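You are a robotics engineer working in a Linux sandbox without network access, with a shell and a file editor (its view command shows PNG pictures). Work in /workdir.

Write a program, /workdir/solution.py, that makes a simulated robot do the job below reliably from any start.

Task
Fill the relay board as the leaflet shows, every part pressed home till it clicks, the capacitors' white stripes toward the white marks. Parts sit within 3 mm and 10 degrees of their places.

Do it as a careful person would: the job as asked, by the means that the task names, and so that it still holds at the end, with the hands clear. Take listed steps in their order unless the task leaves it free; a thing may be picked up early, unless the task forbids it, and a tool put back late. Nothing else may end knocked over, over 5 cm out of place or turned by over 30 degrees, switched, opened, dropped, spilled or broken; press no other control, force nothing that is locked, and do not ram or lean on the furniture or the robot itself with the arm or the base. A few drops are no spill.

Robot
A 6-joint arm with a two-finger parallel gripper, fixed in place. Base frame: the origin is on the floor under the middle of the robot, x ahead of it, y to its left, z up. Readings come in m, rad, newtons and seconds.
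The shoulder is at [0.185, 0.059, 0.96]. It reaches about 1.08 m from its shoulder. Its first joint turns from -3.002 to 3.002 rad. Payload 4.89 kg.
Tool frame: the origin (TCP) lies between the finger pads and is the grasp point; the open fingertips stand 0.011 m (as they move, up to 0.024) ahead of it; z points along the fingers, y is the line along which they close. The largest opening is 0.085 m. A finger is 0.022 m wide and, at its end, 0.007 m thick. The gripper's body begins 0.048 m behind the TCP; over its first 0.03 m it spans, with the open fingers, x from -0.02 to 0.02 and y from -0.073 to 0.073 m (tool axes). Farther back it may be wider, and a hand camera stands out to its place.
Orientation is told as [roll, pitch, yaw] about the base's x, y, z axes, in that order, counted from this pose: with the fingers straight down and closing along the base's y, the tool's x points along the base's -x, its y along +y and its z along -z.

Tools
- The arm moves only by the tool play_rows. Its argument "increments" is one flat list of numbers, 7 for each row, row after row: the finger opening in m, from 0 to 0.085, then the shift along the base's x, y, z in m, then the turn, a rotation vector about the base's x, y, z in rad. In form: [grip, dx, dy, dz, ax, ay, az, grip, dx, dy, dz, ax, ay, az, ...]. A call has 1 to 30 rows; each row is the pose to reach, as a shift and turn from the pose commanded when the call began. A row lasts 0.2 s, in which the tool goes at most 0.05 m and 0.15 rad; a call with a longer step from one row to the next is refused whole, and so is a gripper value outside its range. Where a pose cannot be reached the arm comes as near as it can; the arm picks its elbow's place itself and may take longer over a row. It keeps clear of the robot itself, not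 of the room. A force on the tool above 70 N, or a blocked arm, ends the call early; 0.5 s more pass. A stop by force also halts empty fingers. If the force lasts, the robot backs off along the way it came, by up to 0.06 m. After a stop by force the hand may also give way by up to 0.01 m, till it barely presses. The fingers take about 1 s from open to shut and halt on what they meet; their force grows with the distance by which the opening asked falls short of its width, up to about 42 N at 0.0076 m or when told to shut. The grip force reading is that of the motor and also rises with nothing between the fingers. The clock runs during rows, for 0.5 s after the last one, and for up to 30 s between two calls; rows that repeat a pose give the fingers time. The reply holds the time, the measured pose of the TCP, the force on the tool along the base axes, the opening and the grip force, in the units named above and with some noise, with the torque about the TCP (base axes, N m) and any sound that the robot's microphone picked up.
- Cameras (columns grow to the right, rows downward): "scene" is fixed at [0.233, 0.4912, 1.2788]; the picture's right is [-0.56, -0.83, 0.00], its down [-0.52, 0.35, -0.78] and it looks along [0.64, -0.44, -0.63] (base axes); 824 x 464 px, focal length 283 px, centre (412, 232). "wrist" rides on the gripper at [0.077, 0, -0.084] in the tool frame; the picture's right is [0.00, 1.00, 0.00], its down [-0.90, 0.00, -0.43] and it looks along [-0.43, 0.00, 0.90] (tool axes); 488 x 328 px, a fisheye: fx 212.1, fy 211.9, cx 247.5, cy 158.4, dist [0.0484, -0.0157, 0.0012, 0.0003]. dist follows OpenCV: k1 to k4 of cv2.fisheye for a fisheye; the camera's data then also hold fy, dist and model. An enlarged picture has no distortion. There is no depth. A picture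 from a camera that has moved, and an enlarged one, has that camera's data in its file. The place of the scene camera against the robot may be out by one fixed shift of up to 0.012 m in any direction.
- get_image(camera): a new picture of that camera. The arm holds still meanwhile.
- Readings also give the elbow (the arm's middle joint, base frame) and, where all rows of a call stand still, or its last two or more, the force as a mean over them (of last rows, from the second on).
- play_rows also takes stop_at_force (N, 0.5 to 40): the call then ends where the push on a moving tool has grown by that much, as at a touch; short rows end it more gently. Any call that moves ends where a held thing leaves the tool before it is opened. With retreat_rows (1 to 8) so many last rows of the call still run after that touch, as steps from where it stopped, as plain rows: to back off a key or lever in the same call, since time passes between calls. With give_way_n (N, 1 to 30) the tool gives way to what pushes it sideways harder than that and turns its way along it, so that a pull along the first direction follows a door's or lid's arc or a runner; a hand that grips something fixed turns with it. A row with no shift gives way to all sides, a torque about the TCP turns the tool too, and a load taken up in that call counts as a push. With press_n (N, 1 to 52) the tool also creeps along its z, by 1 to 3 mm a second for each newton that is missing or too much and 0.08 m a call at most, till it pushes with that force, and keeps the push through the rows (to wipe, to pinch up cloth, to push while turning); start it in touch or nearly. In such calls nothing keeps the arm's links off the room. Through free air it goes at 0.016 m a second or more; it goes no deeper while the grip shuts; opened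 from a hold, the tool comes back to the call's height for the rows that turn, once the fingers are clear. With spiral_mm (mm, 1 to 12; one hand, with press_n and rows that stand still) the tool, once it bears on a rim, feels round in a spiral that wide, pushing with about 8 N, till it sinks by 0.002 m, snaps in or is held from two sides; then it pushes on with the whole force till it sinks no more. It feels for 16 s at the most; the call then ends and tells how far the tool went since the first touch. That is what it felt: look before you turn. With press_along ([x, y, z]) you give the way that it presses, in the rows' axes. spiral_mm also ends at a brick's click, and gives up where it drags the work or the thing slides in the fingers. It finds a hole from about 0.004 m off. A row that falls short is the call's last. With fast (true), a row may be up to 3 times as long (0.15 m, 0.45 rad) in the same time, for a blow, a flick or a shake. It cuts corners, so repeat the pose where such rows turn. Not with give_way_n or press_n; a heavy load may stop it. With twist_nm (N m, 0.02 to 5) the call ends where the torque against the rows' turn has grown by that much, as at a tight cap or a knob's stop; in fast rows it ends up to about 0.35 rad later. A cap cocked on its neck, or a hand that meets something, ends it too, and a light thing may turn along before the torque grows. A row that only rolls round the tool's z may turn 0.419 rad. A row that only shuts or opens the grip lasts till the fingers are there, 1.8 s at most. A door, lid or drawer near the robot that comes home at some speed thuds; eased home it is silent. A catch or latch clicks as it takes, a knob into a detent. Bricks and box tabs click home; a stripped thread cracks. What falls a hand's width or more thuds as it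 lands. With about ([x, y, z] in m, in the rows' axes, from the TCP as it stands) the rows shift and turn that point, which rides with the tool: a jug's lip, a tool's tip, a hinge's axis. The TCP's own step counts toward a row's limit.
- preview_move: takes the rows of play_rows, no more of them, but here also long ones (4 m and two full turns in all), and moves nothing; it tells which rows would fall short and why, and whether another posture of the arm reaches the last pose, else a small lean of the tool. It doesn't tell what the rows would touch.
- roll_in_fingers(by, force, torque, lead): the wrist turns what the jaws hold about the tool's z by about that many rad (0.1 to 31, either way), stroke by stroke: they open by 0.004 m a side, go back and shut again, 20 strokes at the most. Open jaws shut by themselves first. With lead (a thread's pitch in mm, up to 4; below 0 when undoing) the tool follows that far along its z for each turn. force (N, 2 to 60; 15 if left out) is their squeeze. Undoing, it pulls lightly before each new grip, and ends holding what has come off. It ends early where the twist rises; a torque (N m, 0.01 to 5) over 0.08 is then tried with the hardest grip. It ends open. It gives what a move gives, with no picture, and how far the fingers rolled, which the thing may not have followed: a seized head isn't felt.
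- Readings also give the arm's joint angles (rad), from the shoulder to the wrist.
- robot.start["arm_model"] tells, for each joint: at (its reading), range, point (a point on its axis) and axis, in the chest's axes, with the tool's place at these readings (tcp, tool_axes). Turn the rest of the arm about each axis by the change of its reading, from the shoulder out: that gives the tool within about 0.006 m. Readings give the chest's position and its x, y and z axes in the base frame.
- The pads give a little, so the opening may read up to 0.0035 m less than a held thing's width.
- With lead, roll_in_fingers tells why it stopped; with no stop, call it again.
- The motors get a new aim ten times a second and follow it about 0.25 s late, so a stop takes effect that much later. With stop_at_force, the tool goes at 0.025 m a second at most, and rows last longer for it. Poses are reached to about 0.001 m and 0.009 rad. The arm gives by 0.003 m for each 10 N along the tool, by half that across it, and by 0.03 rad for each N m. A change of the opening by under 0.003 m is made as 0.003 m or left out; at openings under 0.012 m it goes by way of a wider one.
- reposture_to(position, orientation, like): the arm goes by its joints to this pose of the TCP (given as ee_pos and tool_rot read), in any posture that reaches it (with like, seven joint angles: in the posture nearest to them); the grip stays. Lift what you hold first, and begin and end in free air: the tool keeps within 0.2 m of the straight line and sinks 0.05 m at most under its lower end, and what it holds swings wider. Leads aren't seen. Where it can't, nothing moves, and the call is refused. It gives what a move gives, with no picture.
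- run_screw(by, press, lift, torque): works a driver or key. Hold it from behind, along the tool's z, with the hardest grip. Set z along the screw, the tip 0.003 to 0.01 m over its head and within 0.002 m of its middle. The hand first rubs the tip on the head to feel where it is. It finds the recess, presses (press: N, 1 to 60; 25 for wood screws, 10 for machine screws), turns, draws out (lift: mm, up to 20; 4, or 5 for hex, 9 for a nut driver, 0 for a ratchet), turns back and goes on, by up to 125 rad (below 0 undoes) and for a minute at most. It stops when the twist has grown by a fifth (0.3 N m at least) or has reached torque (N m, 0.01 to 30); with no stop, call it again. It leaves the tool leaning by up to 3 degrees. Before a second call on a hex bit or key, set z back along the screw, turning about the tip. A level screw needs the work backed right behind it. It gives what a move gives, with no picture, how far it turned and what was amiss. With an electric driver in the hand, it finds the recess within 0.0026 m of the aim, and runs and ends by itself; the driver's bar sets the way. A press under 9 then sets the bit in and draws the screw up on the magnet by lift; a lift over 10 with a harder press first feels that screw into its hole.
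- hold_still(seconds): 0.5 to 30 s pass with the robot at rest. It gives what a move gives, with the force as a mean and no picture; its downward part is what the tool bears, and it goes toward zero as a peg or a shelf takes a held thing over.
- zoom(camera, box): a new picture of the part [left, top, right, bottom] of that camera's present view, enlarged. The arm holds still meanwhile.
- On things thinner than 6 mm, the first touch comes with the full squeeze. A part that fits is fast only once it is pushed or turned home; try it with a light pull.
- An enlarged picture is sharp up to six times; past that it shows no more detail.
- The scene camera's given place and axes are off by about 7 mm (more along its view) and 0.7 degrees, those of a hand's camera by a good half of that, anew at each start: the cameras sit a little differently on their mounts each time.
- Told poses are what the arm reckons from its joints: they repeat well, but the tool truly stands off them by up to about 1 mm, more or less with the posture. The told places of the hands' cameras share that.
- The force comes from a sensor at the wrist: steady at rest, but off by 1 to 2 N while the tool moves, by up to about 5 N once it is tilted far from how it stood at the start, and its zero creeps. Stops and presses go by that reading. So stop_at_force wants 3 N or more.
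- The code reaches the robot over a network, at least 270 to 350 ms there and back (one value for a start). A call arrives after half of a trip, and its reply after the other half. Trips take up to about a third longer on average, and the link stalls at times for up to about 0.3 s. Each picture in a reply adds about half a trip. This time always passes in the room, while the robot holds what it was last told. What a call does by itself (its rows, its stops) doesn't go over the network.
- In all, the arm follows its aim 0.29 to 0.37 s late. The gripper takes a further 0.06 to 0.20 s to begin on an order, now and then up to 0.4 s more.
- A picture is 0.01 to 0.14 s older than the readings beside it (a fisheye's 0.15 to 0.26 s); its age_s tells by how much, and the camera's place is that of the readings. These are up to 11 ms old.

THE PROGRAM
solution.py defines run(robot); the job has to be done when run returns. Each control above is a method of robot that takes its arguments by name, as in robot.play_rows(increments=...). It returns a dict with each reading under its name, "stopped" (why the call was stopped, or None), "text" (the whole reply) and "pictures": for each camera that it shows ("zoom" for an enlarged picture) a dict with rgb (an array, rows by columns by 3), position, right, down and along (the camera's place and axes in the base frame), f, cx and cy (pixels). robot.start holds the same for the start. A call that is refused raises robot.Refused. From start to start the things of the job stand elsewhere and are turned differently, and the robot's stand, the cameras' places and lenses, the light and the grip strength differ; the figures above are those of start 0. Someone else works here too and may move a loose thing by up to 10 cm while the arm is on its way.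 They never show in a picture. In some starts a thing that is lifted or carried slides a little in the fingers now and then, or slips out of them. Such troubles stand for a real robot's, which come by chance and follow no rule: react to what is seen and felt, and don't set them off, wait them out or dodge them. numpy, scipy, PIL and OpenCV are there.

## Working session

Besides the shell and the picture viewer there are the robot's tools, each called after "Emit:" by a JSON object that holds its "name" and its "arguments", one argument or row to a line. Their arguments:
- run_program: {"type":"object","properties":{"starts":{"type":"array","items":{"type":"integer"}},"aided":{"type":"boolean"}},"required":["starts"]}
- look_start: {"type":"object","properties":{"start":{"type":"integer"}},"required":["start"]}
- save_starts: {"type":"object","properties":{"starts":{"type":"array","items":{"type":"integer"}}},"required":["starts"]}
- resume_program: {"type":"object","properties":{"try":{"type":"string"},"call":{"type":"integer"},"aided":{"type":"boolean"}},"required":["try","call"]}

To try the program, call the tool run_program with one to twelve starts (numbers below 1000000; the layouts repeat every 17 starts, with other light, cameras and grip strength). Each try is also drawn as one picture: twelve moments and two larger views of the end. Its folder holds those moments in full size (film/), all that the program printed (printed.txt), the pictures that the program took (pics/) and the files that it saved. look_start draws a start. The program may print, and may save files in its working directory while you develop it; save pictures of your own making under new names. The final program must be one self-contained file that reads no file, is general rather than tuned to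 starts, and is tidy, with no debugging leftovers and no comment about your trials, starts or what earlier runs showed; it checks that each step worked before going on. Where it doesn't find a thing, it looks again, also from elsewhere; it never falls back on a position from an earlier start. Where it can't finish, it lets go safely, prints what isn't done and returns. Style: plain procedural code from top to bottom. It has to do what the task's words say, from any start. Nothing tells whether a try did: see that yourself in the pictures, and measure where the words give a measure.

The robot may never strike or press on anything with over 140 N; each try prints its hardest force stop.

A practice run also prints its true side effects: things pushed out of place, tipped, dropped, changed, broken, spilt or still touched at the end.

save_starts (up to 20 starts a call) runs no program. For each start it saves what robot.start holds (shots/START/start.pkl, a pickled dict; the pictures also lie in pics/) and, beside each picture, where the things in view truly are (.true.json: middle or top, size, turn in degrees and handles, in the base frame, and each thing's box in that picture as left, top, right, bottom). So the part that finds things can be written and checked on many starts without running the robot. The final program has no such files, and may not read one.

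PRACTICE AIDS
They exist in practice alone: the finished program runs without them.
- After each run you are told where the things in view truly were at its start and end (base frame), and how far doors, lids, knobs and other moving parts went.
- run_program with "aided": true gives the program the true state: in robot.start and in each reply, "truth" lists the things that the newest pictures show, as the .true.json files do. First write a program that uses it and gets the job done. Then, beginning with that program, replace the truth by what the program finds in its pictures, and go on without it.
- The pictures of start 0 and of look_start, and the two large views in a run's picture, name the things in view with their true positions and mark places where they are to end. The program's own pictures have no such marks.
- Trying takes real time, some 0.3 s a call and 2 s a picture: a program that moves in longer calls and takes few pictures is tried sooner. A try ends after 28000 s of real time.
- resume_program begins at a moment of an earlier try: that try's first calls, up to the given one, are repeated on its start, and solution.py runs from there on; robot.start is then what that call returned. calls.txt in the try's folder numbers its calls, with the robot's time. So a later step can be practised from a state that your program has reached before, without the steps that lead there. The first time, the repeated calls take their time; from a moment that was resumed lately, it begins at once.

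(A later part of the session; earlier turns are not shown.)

```bash
cd /workdir && cat dev/lib.py dev/t4.py dev/t7.py dev/t8.py dev/fake.py; ls runs
```

```text
import sys,glob,pickle,time,json; sys.path.insert(0,'/workdir/dev')
from mont import mont
for _f in sorted(glob.glob('/workdir/src/*.py')): exec(compile(open(_f).read(),_f,'exec'),globals())
np.set_printoptions(precision=2,suppress=True,linewidth=170)
def oldview(p,cal=np.zeros(6)):
    cam=pose(np.array(p['position'])*1e3,Rotation.from_matrix(np.array([p['right'],p['down'],p['along']]).T).as_matrix())
    tool=pose(np.array(p['ee_pos'])*1e3,Rotation.from_euler('xyz',p['tool_rot']).as_matrix()@np.diag([-1.,1,-1]))
    return Record(rgb=p['rgb'],smooth=cv2.GaussianBlur(p['rgb'].astype(np.float32),(0,0),0.8),told=cam,camera=nudged(cam,cal),f=p['f'],centre=np.array([p['cx'],p['cy']])-0.5,hand=[],tool=tool,opening=p['grip']*1e3,tag=p['tag'])
CAL0=np.array([-3.77,-0.16,4.88,-8.89e-3,8.14e-3,0.68e-3])
def draw(view,things,crop=None,size=None,gain=True):
    im=view.rgb.astype(np.float32); k=1; o=np.zeros(2)
    if crop is not None:
        c,d=project(view,np.array(crop[0],float)); h=crop[1]*view.f/d; k=size/(2*h); o=c-h
        im=cv2.warpAffine(im,np.array([[k,0,-o[0]*k],[0,k,-o[1]*k]]),(size,size),flags=cv2.INTER_CUBIC)
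    if gain: im=im*min(3,230/max(np.percentile(im,98),1))
    im=np.ascontiguousarray(np.clip(im,0,255).astype(np.uint8))
    for form,at in things:
        i,P,_,_,_=seen_edges(form,apply(inverse(at),view.camera[:3,3]))
        for u in (project(view,apply(at,P))[0]-o)*k: cv2.circle(im,(int(u[0]*16),int(u[1]*16)),12,(0,255,255),-1,cv2.LINE_AA,4)
    return im
def measure(make,x0,insts,reaches=(2,1.5,1,0.7,0.5,0.4,0.4),freeviews=0.1,fixpose=False,step=1.5):
    """insts: list of [pose,views]; fits dims + poses + small per-view camera corrections"""
    names=list(x0); x=np.array([x0[n] for n in names],float)
    for reach in reaches:
        form=shape(make(**dict(zip(names,x))),step); Fs=[]
        for j in range(len(x)):
            for e in (1e-4,-1e-4):
                y=x.copy(); y[j]+=e; g=shape(make(**dict(zip(names,y))),step)
                if len(g.edges)==len(form.edges): break
            Fs.append((g.edges-form.edges)/e)
        nv=sum(len(i[1]) for i in insts); n=len(x)+6*len(insts)+6*nv; R=[];E=[];W=[]; c=len(x)+6*len(insts); pull=np.zeros(n); cs=[]
        for ii,(at,views) in enumerate(insts):
            for v in views:
                if not hasattr(v,'cam0'): v.cam0=v.camera.copy()
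                pull[c:c+6]=twist_between(v.camera,v.cam0); cs.append((v,c))
                m=match_edges(form,at,v,reach)
                if m:
                    i,_,_,out,_=seen_edges(form,apply(inverse(at),v.camera[:3,3])); out=out[np.searchsorted(i,m.index)]
                    nl=m.normal@at[:3,:3]; r=np.zeros((len(nl),n))
                    for j,F in enumerate(Fs): r[:,j]=((F[m.index,:3]+F[m.index,12:13]*out)*nl).sum(1)
                    r[:,len(x)+6*ii:len(x)+6*ii+6]=np.c_[nl,np.cross(m.local,nl)]
                    nc=m.normal@v.camera[:3,:3]; pc=apply(inverse(v.camera),m.world)
                    r[:,c:c+6]=-np.c_[nc,np.cross(pc,nc)]
                    R.append(r);E.append(m.error);W.append(m.weight)
                c+=6
        R=np.vstack(R);E=np.concatenate(E);W=np.concatenate(W)
        K=np.diag(np.r_[np.full(len(x),0.3),np.tile([1e-2]*3+[1]*3,len(insts))*(1e9 if fixpose else 1),np.tile(np.r_[[1]*3,[2e5]*3]*(0.5/freeviews)**2,nv)])
        s=solve(R,E,W,0.5*reach,K,pull); x+=s[:len(x)]
        for ii in range(len(insts)): insts[ii][0]=nudged(insts[ii][0],s[len(x)+6*ii:len(x)+6*ii+6])
        for v,c in cs: v.camera=nudged(v.camera,s[c:c+6])
    print(' '.join(f'{a}={b:.2f}' for a,b in zip(names,x)),'| med',np.median(abs(E[W>.3])).round(3))
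    return dict(zip(names,x)),shape(make(**dict(zip(names,x))),step)
def mkview(p,err=np.eye(4),source='wrist'):
    v=oldview(p); v.camera=v.told@err; v.maps={}; v.source=source
    if source=='wrist': v.hand=[(shape(fingers(v.opening),99),v.tool)]
    return v
def startview(s):
    p=dict(pickle.load(open(f'/workdir/shots/{s}/start.pkl','rb'))['pictures']['scene'],ee_pos=[0,0,0],tool_rot=[0,0,0],grip=0,tag='scene'); return mkview(p,source='scene')
def tiles(s,tags=('tile','first')): return [mkview(p) for p in pickle.load(open(glob.glob(f'/workdir/runs/00[67]_start{s}/log.pkl')[0],'rb')) if p['tag'] in tags and p['rgb'].shape[0]==488]
from lib import *
TR=pickle.load(open('dev/truth.pkl','rb')); BB=pickle.load(open('dev/boards.pkl','rb'))
NAMES={'clear fuse cover':'fuse cover','gold heat sink':'heat sink','purple capacitor':'capacitor','cream timer module':'timer','two-way terminal plug':'2-way plug','three-way terminal plug':'3-way plug','four-way terminal plug':'4-way plug','small red knob':'red knob','small white knob':'white knob'}
PARTS={p.name:p for p in leaflet_parts()}
def setup(s):
    b,err,white=BB[s]; cameras.white['wrist']=white; V=tiles(s)
    for v in V: v.camera=v.told@err
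    return b,V
if __name__=='__main__':
    L=pickle.load(open('runs/005_start0/log.pkl','rb')); P0=pickle.load(open('dev/parts0.pkl','rb')); cameras.white['wrist']=BB[0][2]; err=nudged(np.eye(4),CAL0); ims=[]
    for tag,name in (('relay','blue relay'),('fuse','red fuse'),('timer','timer'),('cap','capacitor'),('plug4','4-way plug'),('sink','heat sink'),('knob','white knob'),('cover','fuse cover')):
        V=[mkview(p,err) for p in L if p['tag']==tag]; part=PARTS[name]; ref=P0[tag][1]
        for pair in ((1,2),(-1,-2),(0,1),(0,-1)):
            t0=time.time(); W=[V[i] for i in pair]; c=apply(ref,part.middle); c[2]=740; c[:2]+=np.random.randn(2)*2.5
            at,sc,lead=search(part,c,W); w=min(same_ways(part),key=lambda w:angle(at@w,ref))
            print(f'{name:12s}',pair,twist_between(ref,at@w)*[1,1,1,57,57,57],f'score {sc:.2f} lead {lead:.2f} sup {edge_support(part.form,at,W)[0]:.2f} {time.time()-t0:.1f}s')
from t4 import *
out={}
for s in map(int,sys.argv[1:]):
    t0=time.time(); b,V=setup(s); world.board=b; world.leaflet=None; world.foams=[None,None]; world.parts=leaflet_parts()
    find_leaflet(V); find_foam(0,V); find_foam(1,V); t1=time.time(); find_parts(world.parts,V)
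    r=inverse(b)@world.leaflet; msg=[]
    T=[(NAMES.get(t['name'],t['name']),np.array(t['centre'])*1e3,t) for t in TR[s]]
    for p in world.parts:
        if p.at is None: msg.append(f'MISSING {p.name}'); continue
        c=apply(p.at,p.form.middle); d=[np.linalg.norm(c-q) for n,q,t in T if n==p.name]
        if not d: msg.append(f'({p.name} {p.score:.2f})')
        elif min(d)>6 or p.score<.6: msg.append(f'{p.name} off {min(d):.0f} sc {p.score:.2f}')
    print(s,r[:2,3].round(),f'{t1-t0:.0f}s {time.time()-t1:.0f}s','; '.join(msg),flush=True)
    pickle.dump((world.board,world.leaflet,world.foams,[p.at for p in world.parts]),open(f'dev/world{s}.pkl','wb'))
from t4 import *
ims=[]
for s,name in [(0,'orange relay'),(3,'orange relay'),(3,'capacitor'),(4,'heat sink'),(6,'orange relay'),(7,'fuse cover'),(14,'timer'),(8,'capacitor'),(7,'orange relay'),(16,'red fuse'),(15,'green fuse')]:
    b,V=setup(s); world.board,world.leaflet,world.foams,ats=pickle.load(open(f'dev/world{s}.pkl','rb')); world.parts=leaflet_parts()
    for p,a in zip(world.parts,ats): p.at=a
    T=[np.array(t['centre'])*1e3 for t in TR[s] if NAMES.get(t['name'],t['name'])==name]
    c=max(T,key=lambda q:min([np.linalg.norm(q-apply(p.at,p.form.middle)) for p in world.parts if p.name==name and p.at is not None]+[999]))
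    W=views_of(c,V,fixtures()); n=len(W); W=(W+[v for v in V if inside(v,project(v,c)[0],3)]*2)[:2]
    for v in W:
        im=draw(v,[(p.coarse,p.at) for p in world.parts if p.at is not None],crop=(c,50),size=200); cv2.putText(im,f'{s} n={n}',(2,14),0,.5,(255,255,255)); ims.append(im)
mont(ims,8,'v/a.png')
# dry run of the motion code with a fake robot (pictures are blank)
import sys,pickle,numpy as np; sys.path.insert(0,'/workdir')
from scipy.spatial.transform import Rotation as Rt
import solution as S
st=pickle.load(open('/workdir/shots/0/start.pkl','rb')); print({k:(v if k!='rgb' else v.shape) for k,v in st['pictures']['wrist'].items()})
class R:
    start=st; p=np.array(st['ee_pos']); M=np.eye(3); n=0
    def play_rows(s,increments,**k):
        a=np.array(increments).reshape(-1,7); d=np.diff(np.vstack([np.zeros(7),a]),axis=0); s.n+=len(a)
        assert len(a)<=30 and np.linalg.norm(d[:,1:4],axis=1).max()<=.05 and np.linalg.norm(d[:,4:],axis=1).max()<=.15,(len(a),np.linalg.norm(d[:,4:],axis=1).max())
        s.p=s.p+a[-1,1:4]; s.M=Rt.from_rotvec(a[-1,4:]).as_matrix()@s.M
        return dict(stopped=None,ee_pos=s.p,tool_rot=Rt.from_matrix(s.M).as_euler('xyz'),gripper_width=a[-1,0],wrist_force=[0,0,0])
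    def zoom(s,camera,box):
        c=S.arm.tool@S.cameras.mount; print(s.n,box,S.arm.tool[:3,3].round(),S.posture(S.arm.tool)[0].round(2))
        return dict(pictures=dict(zoom=dict(rgb=np.zeros((488,488,3),np.uint8),position=c[:3,3]/1e3,right=c[:3,0],down=c[:3,1],along=c[:3,2],f=400,cx=244,cy=360)))
S.calibrate=S.balance=lambda v:0
S.find_leaflet=lambda v:setattr(S.world,'leaflet',S.world.board@S.pose([0,188,0],S.turn(-S.X*.52)))
fr=S.find_rectangles; S.find_rectangles=lambda v,*a,**k: fr(v,*a,**k) if len(v)==1 else [(S.world.board,1)]
import os; os.chdir('/tmp'); S.run(R())
002_start0
003_start0
004_start0
005_start0
006_start0
006_start1
006_start2
006_start3
006_start4
006_start5
006_start6
006_start7
006_start8
007_start10
007_start11
007_start12
007_start13
007_start14
007_start15
007_start16
007_start9
008_start0
```

Emit:
{"name": "run_program", "arguments": {
  "starts": [0,1,2,3,4,5,6,7],
  "aided": true
}}

```text
start 0: the program ran to its end; ended at 82 s after 33 calls; force stops 0; side effects: none; picture: runs/009_start0/film.png
truly, at the start (base frame, m): orange relay middle [0.572, 0.374, 0.751], turned 124.0 degrees; blue relay middle [0.76, 0.286, 0.751], turned 132.0 degrees; blue relay middle [0.714, 0.492, 0.751], turned -43.0 degrees; orange relay middle [0.777, 0.162, 0.754], turned 0.0 degrees; cream timer module middle [0.762, -0.366, 0.748], turned -153.0 degrees; yellow fuse middle [0.621, 0.442, 0.744], turned 110.0 degrees; green fuse middle [0.896, 0.286, 0.744], turned 54.0 degrees; red fuse middle [0.502, 0.46, 0.744], turned 15.0 degrees; blue fuse middle [0.798, 0.236, 0.744], turned 46.0 degrees; clear fuse cover middle [0.531, 0.268, 0.758], turned -98.0 degrees; purple capacitor middle [0.659, -0.402, 0.752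], turned -127.0 degrees; purple capacitor middle [0.788, -0.061, 0.752], turned -105.0 degrees; two-way terminal plug middle [0.876, -0.22, 0.747], turned 64.0 degrees; three-way terminal plug middle [0.531, -0.156, 0.747], turned -3.0 degrees; four-way terminal plug middle [0.829, -0.279, 0.747], turned -116.0 degrees; gold heat sink middle [0.797, -0.005, 0.751], turned -4.0 degrees
truly, at the end (base frame, m): orange relay middle [0.572, 0.374, 0.751], turned 124.0 degrees; blue relay middle [0.76, 0.286, 0.751], turned 132.0 degrees; blue relay middle [0.714, 0.492, 0.751], turned -43.0 degrees; orange relay middle [0.777, 0.162, 0.754], turned 0.0 degrees; cream timer module middle [0.762, -0.366, 0.748], turned -153.0 degrees; yellow fuse middle [0.621, 0.442, 0.744], turned 110.0 degrees; green fuse middle [0.896, 0.286, 0.744], turned 54.0 degrees; red fuse middle [0.502, 0.46, 0.744], turned 15.0 degrees; blue fuse middle [0.798, 0.236, 0.744], turned 46.0 degrees; clear fuse cover middle [0.531, 0.268, 0.758], turned -98.0 degrees; purple capacitor middle [0.659, -0.402, 0.752], turned -127.0 degrees; purple capacitor middle [0.788, -0.061, 0.752], turned -105.0 degrees; three-way terminal plug middle [0.531, -0.156, 0.747], turned -3.0 degrees; gold heat sink middle [0.797, -0.005, 0.751], turned -4.0 degrees; small white knob middle [0.511, -0.334, 0.749], turned -162.0 degrees; pink parts holder middle [0.676, -0.228, 0.749], turned -95.0 degrees
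scan 10 53.38192915916443 [ 0.17  0.35  0.17 -0.    0.   -0.  ] [ 0.65  0.42  0.19 -0.    0.   -0.  ]
[650.8   29.66 738.75] [ -3.42  -1.49   4.76 -11.66   8.01   0.84]
[-0.42  0.25 -0.04  3.78 -3.72  1.44] [ 0.68  1.19 -0.1   2.15 -1.74  0.33]
[ 0.31  0.24 -0.24  3.51 -3.03  3.28] [ 1.44  0.82  0.75  3.26 -1.27  3.49]
[ 0.    0.06 -0.07  1.71 -2.2  -3.71] [-0.03  1.85  0.44  0.28 -1.19 -3.84]
[ 0.3   0.06 -0.71 -3.02 -0.09  2.86] [ 0.13  1.53 -0.67 -3.77  0.19  1.32]
[ 0.12  0.28  0.17  0.   -4.69  0.  ] [ 0.48  0.48  0.19 -0.45 -5.29  0.54]
[-0.16 -0.06 -0.38  2.35 -2.04  0.38] [-0.19  0.81 -0.78  2.68 -2.27  0.27]
6 [650.47  29.16 740.  ] [-3.9  -0.21  4.88 -9.1   7.82  2.78]
104.69635725021362

start 1: the program ran to its end; ended at 85 s after 33 calls; force stops 0; side effects: none; picture: runs/009_start1/film.png
truly, at the start (base frame, m): orange relay middle [0.781, 0.39, 0.751], turned -90.0 degrees; blue relay middle [0.529, 0.196, 0.753], turned 122.0 degrees; blue relay middle [0.837, 0.281, 0.751], turned -3.0 degrees; orange relay middle [0.747, 0.435, 0.751], turned -45.0 degrees; cream timer module middle [0.831, -0.416, 0.748], turned 21.0 degrees; yellow fuse middle [0.604, 0.492, 0.744], turned -17.0 degrees; green fuse middle [0.495, 0.251, 0.744], turned -154.0 degrees; red fuse middle [0.493, 0.356, 0.744], turned -17.0 degrees; blue fuse middle [0.559, 0.357, 0.744], turned -44.0 degrees; clear fuse cover middle [0.775, 0.267, 0.758], turned 86.0 degrees; purple capacitor middle [0.547, -0.17, 0.752], turned 25.0 degrees; purple capacitor middle [0.563, -0.253, 0.752], turned -112.0 degrees; two-way terminal plug middle [0.768, -0.11, 0.749], turned -88.0 degrees; three-way terminal plug middle [0.549, -0.32, 0.747], turned -38.0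 degrees; four-way terminal plug middle [0.827, -0.26, 0.747], turned -22.0 degrees; gold heat sink middle [0.761, -0.267, 0.751], turned 152.0 degrees
truly, at the end (base frame, m): orange relay middle [0.781, 0.39, 0.751], turned -90.0 degrees; blue relay middle [0.529, 0.196, 0.753], turned 122.0 degrees; blue relay middle [0.837, 0.281, 0.751], turned -3.0 degrees; orange relay middle [0.747, 0.435, 0.751], turned -45.0 degrees; cream timer module middle [0.831, -0.416, 0.748], turned 21.0 degrees; yellow fuse middle [0.604, 0.492, 0.744], turned -17.0 degrees; green fuse middle [0.495, 0.251, 0.744], turned -154.0 degrees; red fuse middle [0.493, 0.356, 0.744], turned -17.0 degrees; blue fuse middle [0.559, 0.357, 0.744], turned -44.0 degrees; clear fuse cover middle [0.775, 0.267, 0.758], turned 86.0 degrees; purple capacitor middle [0.547, -0.17, 0.752], turned 25.0 degrees; purple capacitor middle [0.563, -0.253, 0.752], turned -112.0 degrees; two-way terminal plug middle [0.768, -0.11, 0.749], turned -88.0 degrees; three-way terminal plug middle [0.549, -0.32, 0.747], turned -38.0 degrees; four-way terminal plug middle [0.827, -0.26, 0.747], turned -22.0 degrees; gold heat sink middle [0.761, -0.267, 0.751], turned 152.0 degrees
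scan 10 54.512550354003906 [ 0.29  0.57 -0.17 -0.   -0.    0.  ] [ 0.26  0.49 -0.13 -0.   -0.    0.  ]
[650.52  28.68 739.67] [ 1.04 -1.95  4.39  9.53  0.76 -1.57]
[-0.45  0.76  0.06 -1.95  1.44  0.08] [ 0.41  0.96 -0.07 -1.96  2.53 -0.98]
[ 0.09 -0.04 -0.57 -0.5   0.93  2.77] [1.08 0.26 0.25 0.22 1.49 2.23]
[ 0.66 -0.39 -0.2  -1.5  -4.1  -2.56] [-0.02  1.29  0.   -4.02 -3.67 -4.26]
[ 0.17 -0.5  -0.48 -2.97 -0.36 -1.1 ] [ 0.18  1.19 -0.44 -4.63 -1.93 -2.55]
[ 0.87  0.15  0.01 -0.94  1.31  1.77] [ 0.74  0.35 -0.24 -1.99  0.85  0.88]
[ 0.23  0.43  0.33  1.35 -2.99  0.07] [-0.18  1.12  0.04 -0.16 -3.88 -1.17]
6 [650.37  28.75 739.66] [ 1.48 -2.01  4.34  8.85 -0.01 -2.66]
105.33446216583252

start 2: the program ran to its end; ended at 84 s after 33 calls; force stops 0; side effects: none; picture: runs/009_start2/film.png
truly, at the start (base frame, m): orange relay middle [0.724, 0.381, 0.751], turned 119.0 degrees; blue relay middle [0.945, 0.251, 0.751], turned 147.0 degrees; blue relay middle [0.876, 0.339, 0.751], turned 14.0 degrees; orange relay middle [0.77, 0.35, 0.751], turned -79.0 degrees; cream timer module middle [0.807, -0.502, 0.754], turned 9.0 degrees; yellow fuse middle [0.884, 0.262, 0.744], turned 104.0 degrees; green fuse middle [0.635, 0.193, 0.744], turned 85.0 degrees; red fuse middle [0.759, 0.101, 0.745], turned 90.0 degrees; blue fuse middle [0.676, 0.089, 0.749], turned 90.0 degrees; clear fuse cover middle [0.878, 0.154, 0.758], turned -76.0 degrees; purple capacitor middle [0.692, -0.261, 0.753], turned -78.0 degrees; purple capacitor middle [0.747, -0.269, 0.752], turned 77.0 degrees; two-way terminal plug middle [0.811, -0.233, 0.749], turned 176.0 degrees; three-way terminal plug middle [0.895, -0.141, 0.747], turned -158.0 degrees;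 four-way terminal plug middle [0.64, -0.285, 0.747], turned 158.0 degrees; gold heat sink middle [0.859, -0.28, 0.751], turned -180.0 degrees
truly, at the end (base frame, m): orange relay middle [0.724, 0.381, 0.751], turned 119.0 degrees; blue relay middle [0.945, 0.251, 0.751], turned 147.0 degrees; blue relay middle [0.876, 0.339, 0.751], turned 14.0 degrees; orange relay middle [0.77, 0.35, 0.751], turned -79.0 degrees; cream timer module middle [0.807, -0.502, 0.754], turned 9.0 degrees; yellow fuse middle [0.884, 0.262, 0.744], turned 104.0 degrees; green fuse middle [0.635, 0.193, 0.744], turned 85.0 degrees; red fuse middle [0.759, 0.101, 0.745], turned 90.0 degrees; blue fuse middle [0.676, 0.089, 0.749], turned 90.0 degrees; clear fuse cover middle [0.878, 0.154, 0.758], turned -76.0 degrees; purple capacitor middle [0.692, -0.261, 0.753], turned -78.0 degrees; purple capacitor middle [0.747, -0.269, 0.752], turned 77.0 degrees; three-way terminal plug middle [0.895, -0.141, 0.747], turned -158.0 degrees; four-way terminal plug middle [0.64, -0.285, 0.747], turned 158.0 degrees; leaflet middle [1.027, -0.115, 0.873], turned -91.0 degrees; pink parts holder middle [0.749, -0.383, 0.749], turned -94.0 degrees
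scan 10 56.56701040267944 [-0.06 -0.14  0.56 -0.   -0.    0.  ] [-0.08 -1.52  0.8  -0.   -0.    0.  ]
[748.97 -70.41 739.99] [-1.81  2.98 -3.34  2.45 -0.6   1.72]
[ 0.07 -0.04  0.42  1.21  0.89 -4.65] [-0.12 -0.97  0.54  0.9   3.51 -4.03]
[-0.17  0.15 -0.43  1.27 -4.02 -0.84] [-0.12 -0.64 -0.9  -1.54 -2.55 -0.58]
[-0.42 -0.54  0.42  1.72 -1.16 -0.26] [ 0.89 -1.19  0.24 -0.57 -1.72 -1.18]
[-0.29  0.01  0.3   3.03 -0.36 -1.1 ] [ 0.86 -0.23  0.46  1.08 -1.7  -0.5 ]
[ 0.2   0.26  0.05 -2.61 -0.93  3.35] [ 0.97  0.27  0.1  -4.84 -0.32  3.23]
[ 0.25  0.34  0.42  4.5  -1.54 -1.18] [ 0.97  0.5   0.66  2.34 -1.99 -0.81]
6 [749.73 -69.86 739.7 ] [-1.2   3.25 -3.02  1.2  -0.94  1.19]
109.77306866645813

start 3: the program ran to its end; ended at 83 s after 33 calls; force stops 0; side effects: none; picture: runs/009_start3/film.png
truly, at the start (base frame, m): orange relay middle [0.472, 0.105, 0.753], turned 163.0 degrees; blue relay middle [0.663, 0.156, 0.751], turned 176.0 degrees; blue relay middle [0.524, 0.265, 0.751], turned 119.0 degrees; orange relay middle [0.548, 0.148, 0.754], turned 90.0 degrees; cream timer module middle [0.448, -0.251, 0.748], turned 77.0 degrees; yellow fuse middle [0.849, 0.232, 0.744], turned -25.0 degrees; green fuse middle [0.739, 0.126, 0.744], turned -157.0 degrees; red fuse middle [0.765, 0.251, 0.744], turned 23.0 degrees; blue fuse middle [0.445, 0.231, 0.744], turned 12.0 degrees; clear fuse cover middle [0.887, 0.322, 0.758], turned -5.0 degrees; purple capacitor middle [0.765, 0.035, 0.753], turned 179.0 degrees; purple capacitor middle [0.497, -0.441, 0.752], turned -89.0 degrees; two-way terminal plug middle [0.718, -0.413, 0.747], turned 110.0 degrees; three-way terminal plug middle [0.574, -0.429, 0.747], turned 98.0 degrees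; four-way terminal plug middle [0.57, -0.185, 0.751], turned 35.0 degrees; gold heat sink middle [0.611, -0.513, 0.751], turned 1.0 degrees
truly, at the end (base frame, m): orange relay middle [0.472, 0.105, 0.753], turned 163.0 degrees; blue relay middle [0.663, 0.156, 0.751], turned 176.0 degrees; blue relay middle [0.524, 0.265, 0.751], turned 119.0 degrees; orange relay middle [0.548, 0.148, 0.754], turned 90.0 degrees; cream timer module middle [0.448, -0.251, 0.748], turned 77.0 degrees; yellow fuse middle [0.849, 0.232, 0.744], turned -25.0 degrees; green fuse middle [0.739, 0.126, 0.744], turned -157.0 degrees; red fuse middle [0.765, 0.251, 0.744], turned 23.0 degrees; blue fuse middle [0.445, 0.231, 0.744], turned 12.0 degrees; clear fuse cover middle [0.887, 0.322, 0.758], turned -5.0 degrees; purple capacitor middle [0.765, 0.035, 0.753], turned 179.0 degrees; purple capacitor middle [0.497, -0.441, 0.752], turned -89.0 degrees; three-way terminal plug middle [0.574, -0.429, 0.747], turned 98.0 degrees; four-way terminal plug middle [0.57, -0.185, 0.751], turned 35.0 degrees; gold heat sink middle [0.611, -0.513, 0.751], turned 1.0 degrees; small red knob middle [0.741, -0.121, 0.749], turned -66.0 degrees
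scan 10 52.744014739990234 [ 0.52  0.42  0.17 -0.    0.    0.  ] [ 0.63  0.58 -0.31 -0.   -0.    0.  ]
[600.22 -21.21 739.25] [-3.73 -1.53 -0.71  5.37  7.6  -7.94]
[ 0.16 -0.01  0.31 -0.49  3.05  3.99] [ 0.49  0.92 -0.37  0.16  3.92  4.26]
[-0.44 -0.08 -0.1   1.48 -0.4   0.43] [ 0.15  0.47 -0.16  2.01 -0.06  0.95]
[ 0.1  -0.19 -0.14  2.14 -1.33  1.89] [-0.66  0.18 -0.66  1.82 -0.31  0.58]
[-0.19  0.17 -0.04 -3.18 -1.52 -2.89] [-0.79  0.58 -0.77 -3.99 -1.24 -2.93]
[ 0.31 -0.25  0.88 -4.61  1.18  1.66] [ 0.34 -0.53  0.5  -4.65  0.7   2.06]
[-0.5   0.01 -0.07 -1.92  1.57 -1.04] [-0.51 -0.19 -0.68 -1.67  0.07 -2.83]
6 [600.34 -20.56 739.61] [-2.66 -0.08 -0.27  7.28  6.11 -9.43]
105.75188565254211

start 4: the program ran to its end; ended at 84 s after 34 calls; force stops 0; side effects: none; picture: runs/009_start4/film.png
truly, at the start (base frame, m): orange relay middle [0.852, 0.279, 0.751], turned -47.0 degrees; blue relay middle [0.872, 0.222, 0.754], turned 0.0 degrees; blue relay middle [0.682, 0.264, 0.751], turned -70.0 degrees; orange relay middle [0.747, 0.248, 0.754], turned 90.0 degrees; cream timer module middle [0.762, -0.365, 0.748], turned -144.0 degrees; yellow fuse middle [0.945, 0.402, 0.744], turned 43.0 degrees; green fuse middle [0.653, 0.383, 0.744], turned -73.0 degrees; red fuse middle [0.885, 0.478, 0.744], turned 11.0 degrees; blue fuse middle [0.648, 0.478, 0.744], turned -44.0 degrees; clear fuse cover middle [0.971, 0.334, 0.758], turned -176.0 degrees; purple capacitor middle [0.681, -0.264, 0.752], turned 177.0 degrees; purple capacitor middle [0.87, -0.14, 0.752], turned -30.0 degrees; two-way terminal plug middle [0.625, -0.113, 0.747], turned 77.0 degrees; three-way terminal plug middle [0.646, -0.182, 0.747], turned -117.0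 degrees; four-way terminal plug middle [0.677, -0.331, 0.747], turned 152.0 degrees; gold heat sink middle [1.003, -0.196, 0.751], turned -45.0 degrees
truly, at the end (base frame, m): orange relay middle [0.852, 0.279, 0.751], turned -47.0 degrees; blue relay middle [0.872, 0.222, 0.754], turned 0.0 degrees; blue relay middle [0.682, 0.264, 0.751], turned -70.0 degrees; orange relay middle [0.747, 0.248, 0.754], turned 90.0 degrees; cream timer module middle [0.762, -0.365, 0.748], turned -144.0 degrees; yellow fuse middle [0.945, 0.402, 0.744], turned 43.0 degrees; green fuse middle [0.653, 0.383, 0.744], turned -73.0 degrees; red fuse middle [0.885, 0.478, 0.744], turned 11.0 degrees; blue fuse middle [0.648, 0.478, 0.744], turned -44.0 degrees; clear fuse cover middle [0.971, 0.334, 0.758], turned -176.0 degrees; purple capacitor middle [0.681, -0.264, 0.752], turned 177.0 degrees; purple capacitor middle [0.87, -0.14, 0.752], turned -30.0 degrees; two-way terminal plug middle [0.625, -0.113, 0.747], turned 77.0 degrees; three-way terminal plug middle [0.646, -0.182, 0.747], turned -117.0 degrees; four-way terminal plug middle [0.677, -0.331, 0.747], turned 152.0 degrees; gold heat sink middle [1.003, -0.196, 0.751], turned -45.0 degrees
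scan 10 56.6967351436615 [ 0.33  0.66 -0.46  0.   -0.    0.  ] [-0.07  0.48 -0.39  0.   -0.    0.  ]
[749.55  80.53 739.71] [ 0.25 -1.87 -8.76  2.78  4.22  0.59]
[0.04 0.25 0.36 1.05 1.44 0.08] [-0.54 -0.33  0.37  1.98 -0.51 -0.87]
[-0.38  0.35  0.02 -2.18  1.74  1.16] [-0.7   0.01 -0.41 -3.14  0.48  0.09]
[ 0.33 -0.38  0.24 -1.72 -0.07  2.32] [ 0.75 -1.17  0.08 -0.04 -0.91  1.1 ]
[ 0.12 -0.03 -0.38 -4.59  0.87 -1.36] [ 0.73 -0.63  0.04 -3.25  1.09 -1.38]
[ 0.43  0.11  0.24 -3.21  2.77  1.59] [ 0.66 -0.22  0.49 -2.83  3.81  0.06]
[ 0.14 -0.14 -0.11 -1.62 -3.06 -2.36] [ 0.36 -0.44  0.42 -2.22 -3.63 -2.27]
6 [749.78  80.67 739.69] [-0.13 -1.54 -8.39  3.97  5.54  0.52]
105.29492664337158

start 5: the program ran to its end; ended at 81 s after 33 calls; force stops 0; side effects: none; picture: runs/009_start5/film.png
truly, at the start (base frame, m): orange relay middle [0.847, 0.445, 0.751], turned 167.0 degrees; blue relay middle [0.761, 0.486, 0.751], turned -169.0 degrees; blue relay middle [0.68, 0.282, 0.751], turned -92.0 degrees; orange relay middle [0.915, 0.434, 0.751], turned -65.0 degrees; cream timer module middle [0.962, -0.358, 0.748], turned -100.0 degrees; yellow fuse middle [1.035, 0.348, 0.744], turned 43.0 degrees; green fuse middle [0.874, 0.106, 0.746], turned -2.0 degrees; red fuse middle [0.644, 0.343, 0.744], turned 160.0 degrees; blue fuse middle [0.592, 0.417, 0.744], turned 4.0 degrees; clear fuse cover middle [0.88, 0.305, 0.758], turned -123.0 degrees; purple capacitor middle [0.897, -0.021, 0.752], turned 46.0 degrees; purple capacitor middle [0.887, -0.275, 0.752], turned 96.0 degrees; two-way terminal plug middle [0.629, -0.306, 0.747], turned -176.0 degrees; three-way terminal plug middle [0.699, -0.338, 0.747], turned -85.0 degrees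; four-way terminal plug middle [0.836, -0.086, 0.749], turned 180.0 degrees; gold heat sink middle [0.909, -0.173, 0.751], turned 5.0 degrees
truly, at the end (base frame, m): orange relay middle [0.847, 0.445, 0.751], turned 167.0 degrees; blue relay middle [0.761, 0.486, 0.751], turned -169.0 degrees; blue relay middle [0.68, 0.282, 0.751], turned -92.0 degrees; orange relay middle [0.915, 0.434, 0.751], turned -65.0 degrees; cream timer module middle [0.962, -0.358, 0.748], turned -100.0 degrees; yellow fuse middle [1.035, 0.348, 0.744], turned 43.0 degrees; green fuse middle [0.874, 0.106, 0.746], turned -2.0 degrees; red fuse middle [0.644, 0.343, 0.744], turned 160.0 degrees; blue fuse middle [0.592, 0.417, 0.744], turned 4.0 degrees; clear fuse cover middle [0.88, 0.305, 0.758], turned -123.0 degrees; purple capacitor middle [0.897, -0.021, 0.752], turned 46.0 degrees; purple capacitor middle [0.887, -0.275, 0.752], turned 96.0 degrees; two-way terminal plug middle [0.629, -0.306, 0.747], turned -176.0 degrees; three-way terminal plug middle [0.699, -0.338, 0.747], turned -85.0 degrees; four-way terminal plug middle [0.836, -0.086, 0.749], turned 180.0 degrees; small red knob middle [0.674, -0.122, 0.749], turned 170.0 degrees
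scan 10 52.50337076187134 [ 0.04 -0.1  -0.27  0.    0.    0.  ] [ 0.24  0.92 -0.45  0.    0.    0.  ]
[750.05  78.24 740.34] [-5.96  1.06 -2.89  0.92  2.02  3.15]
[ 0.09 -0.01  0.27  3.05  2.43  0.17] [ 0.31  1.32 -0.02  1.86  3.87  1.33]
[-0.49 -0.11 -0.02  0.49 -5.3   1.28] [-0.06  1.45  0.43 -1.74 -2.37  0.23]
[ 0.1   0.22  0.33  2.5  -3.25 -2.02] [-1.74  1.51 -0.22 -0.61 -4.61 -3.55]
[-0.41 -0.29 -0.05 -1.31 -2.66 -1.32] [-1.51  0.75 -0.9  -2.14 -3.77 -1.79]
[-0.46  0.24  0.09 -3.62  4.92  2.06] [-1.23  0.3  -0.02 -3.26  3.39  1.88]
[-0.25 -0.45 -0.48  3.98 -1.5   1.34] [-0.92  0.   -1.21  2.51 -2.45  2.52]
6 [749.72  78.42 740.56] [-4.74  1.42 -2.94  1.53 -0.51  3.1 ]
104.39512395858765

start 6: the program ran to its end; ended at 86 s after 33 calls; force stops 0; side effects: none; picture: runs/009_start6/film.png
truly, at the start (base frame, m): orange relay middle [0.574, 0.489, 0.751], turned -112.0 degrees; blue relay middle [0.753, 0.456, 0.751], turned 13.0 degrees; blue relay middle [0.802, 0.383, 0.751], turned 160.0 degrees; orange relay middle [0.849, 0.385, 0.751], turned -35.0 degrees; cream timer module middle [0.778, -0.141, 0.748], turned -172.0 degrees; yellow fuse middle [0.533, 0.19, 0.748], turned 180.0 degrees; green fuse middle [0.801, 0.123, 0.744], turned 85.0 degrees; red fuse middle [0.574, 0.561, 0.744], turned 160.0 degrees; blue fuse middle [0.798, 0.244, 0.744], turned -170.0 degrees; purple capacitor middle [0.495, 0.101, 0.753], turned 169.0 degrees; purple capacitor middle [0.849, -0.12, 0.752], turned -23.0 degrees; two-way terminal plug middle [0.691, -0.045, 0.747], turned 110.0 degrees; three-way terminal plug middle [0.761, -0.29, 0.747], turned 158.0 degrees; four-way terminal plug middle [0.859, -0.252, 0.747], turned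 144.0 degrees; gold heat sink middle [0.799, 0.057, 0.751], turned 2.0 degrees; small red knob middle [0.497, -0.263, 0.749], turned 11.0 degrees
truly, at the end (base frame, m): orange relay middle [0.574, 0.489, 0.751], turned -112.0 degrees; blue relay middle [0.753, 0.456, 0.751], turned 13.0 degrees; blue relay middle [0.802, 0.383, 0.751], turned 160.0 degrees; orange relay middle [0.849, 0.385, 0.751], turned -35.0 degrees; cream timer module middle [0.778, -0.141, 0.748], turned -172.0 degrees; yellow fuse middle [0.533, 0.19, 0.748], turned 180.0 degrees; green fuse middle [0.801, 0.123, 0.744], turned 85.0 degrees; red fuse middle [0.574, 0.561, 0.744], turned 160.0 degrees; blue fuse middle [0.798, 0.244, 0.744], turned -170.0 degrees; clear fuse cover middle [0.968, 0.414, 0.758], turned 20.0 degrees; purple capacitor middle [0.495, 0.101, 0.753], turned 169.0 degrees; purple capacitor middle [0.849, -0.12, 0.752], turned -23.0 degrees; two-way terminal plug middle [0.691, -0.045, 0.747], turned 110.0 degrees; three-way terminal plug middle [0.761, -0.29, 0.747], turned 158.0 degrees; four-way terminal plug middle [0.859, -0.252, 0.747], turned 144.0 degrees; gold heat sink middle [0.799, 0.057, 0.751], turned 2.0 degrees
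scan 10 54.68388867378235 [ 0.63  0.64 -0.2  -0.   -0.   -0.  ] [ 0.41  0.34 -0.1  -0.   -0.   -0.  ]
[650.49 129.94 739.3 ] [-1.31  3.26 -2.99 -0.21 -0.43  3.74]
[-0.43  0.41  0.34  2.54  2.58  1.29] [-1.14  0.04  0.93  3.73  4.77  0.33]
[ 0.26  0.28 -0.11 -0.18  0.74  1.29] [-0.18  0.14 -0.05 -0.07  1.78  2.68]
[ 0.33 -0.43 -0.31  0.71 -1.35 -3.18] [ 0.54 -1.21 -0.15 -0.49  0.5  -4.01]
[-0.46 -0.09 -0.29 -4.4   0.16  3.66] [ 0.18 -0.76  0.09 -5.64  1.22  1.89]
[ 0.19 -0.21  0.22  0.13 -3.69  3.54] [ 0.28 -0.4   0.46 -0.66 -2.41  3.12]
[ 0.46  0.57  0.15  4.31 -1.4  -3.51] [ 0.56  0.17  0.6   3.42  0.32 -3.96]
6 [650.21 130.17 739.71] [-0.94  3.81 -2.87  0.52 -1.11  2.32]
109.41310286521912

start 7: the program ran to its end; ended at 85 s after 33 calls; force stops 0; side effects: none; picture: runs/009_start7/film.png
truly, at the start (base frame, m): orange relay middle [0.729, -0.006, 0.753], turned 0.0 degrees; blue relay middle [0.707, 0.173, 0.751], turned 119.0 degrees; blue relay middle [0.739, 0.416, 0.751], turned -118.0 degrees; orange relay middle [0.655, 0.146, 0.757], turned 135.0 degrees; cream timer module middle [0.585, -0.484, 0.748], turned 141.0 degrees; yellow fuse middle [0.743, 0.248, 0.744], turned -19.0 degrees; green fuse middle [0.751, 0.079, 0.744], turned -42.0 degrees; red fuse middle [0.433, 0.089, 0.744], turned -47.0 degrees; blue fuse middle [0.793, 0.383, 0.744], turned -26.0 degrees; clear fuse cover middle [0.477, 0.24, 0.758], turned -107.0 degrees; purple capacitor middle [0.484, -0.292, 0.752], turned 170.0 degrees; purple capacitor middle [0.799, -0.41, 0.752], turned -68.0 degrees; two-way terminal plug middle [0.779, -0.334, 0.747], turned 116.0 degrees; three-way terminal plug middle [0.534, -0.203, 0.747], turned -154.0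 degrees; four-way terminal plug middle [0.701, -0.412, 0.747], turned 2.0 degrees; gold heat sink middle [0.728, -0.209, 0.751], turned 164.0 degrees
truly, at the end (base frame, m): orange relay middle [0.729, -0.006, 0.753], turned 0.0 degrees; blue relay middle [0.707, 0.173, 0.751], turned 119.0 degrees; blue relay middle [0.739, 0.416, 0.751], turned -118.0 degrees; orange relay middle [0.655, 0.146, 0.757], turned 135.0 degrees; cream timer module middle [0.585, -0.484, 0.748], turned 141.0 degrees; yellow fuse middle [0.743, 0.248, 0.744], turned -19.0 degrees; green fuse middle [0.751, 0.079, 0.744], turned -42.0 degrees; red fuse middle [0.433, 0.089, 0.744], turned -47.0 degrees; blue fuse middle [0.793, 0.383, 0.744], turned -26.0 degrees; clear fuse cover middle [0.477, 0.24, 0.758], turned -107.0 degrees; purple capacitor middle [0.484, -0.292, 0.752], turned 170.0 degrees; purple capacitor middle [0.799, -0.41, 0.752], turned -68.0 degrees; two-way terminal plug middle [0.779, -0.334, 0.747], turned 116.0 degrees; three-way terminal plug middle [0.534, -0.203, 0.747], turned -154.0 degrees; four-way terminal plug middle [0.701, -0.412, 0.747], turned 2.0 degrees; gold heat sink middle [0.728, -0.209, 0.751], turned 164.0 degrees
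scan 10 55.10097789764404 [0.17 0.06 0.34 0.   0.   0.  ] [-0.01 -0.09  0.42  0.   -0.    0.  ]
[600.99 -19.09 739.63] [ 1.44 -2.07  5.03  2.49  1.84 -1.44]
[ 0.06 -0.14  0.22  1.78  3.24  2.13] [-0.44 -0.81  0.19  1.6   3.46  1.04]
[ 0.12 -0.02  0.31 -0.92 -1.22  4.12] [ 0.05 -0.89 -0.48 -1.27 -0.86  3.9 ]
[-0.26 -0.47 -0.05 -1.13 -0.81 -4.57] [ 0.95 -0.5   0.16 -2.54 -0.96 -4.53]
[-0.28  0.22 -0.08 -0.18  4.21 -1.12] [ 0.92 -0.15  0.18 -0.01  3.21 -2.06]
[ 0.45  0.12 -0.01  0.3  -3.99  0.48] [ 0.44  0.24 -0.32 -0.37 -4.15  0.09]
[-0.28  0.32  0.33  1.66  3.72 -1.21] [ 0.12  0.46  0.46 -0.42  3.41 -0.83]
6 [600.31 -19.01 739.79] [ 1.54 -2.43  4.35  2.31  1.98 -1.64]
109.78142833709717
```

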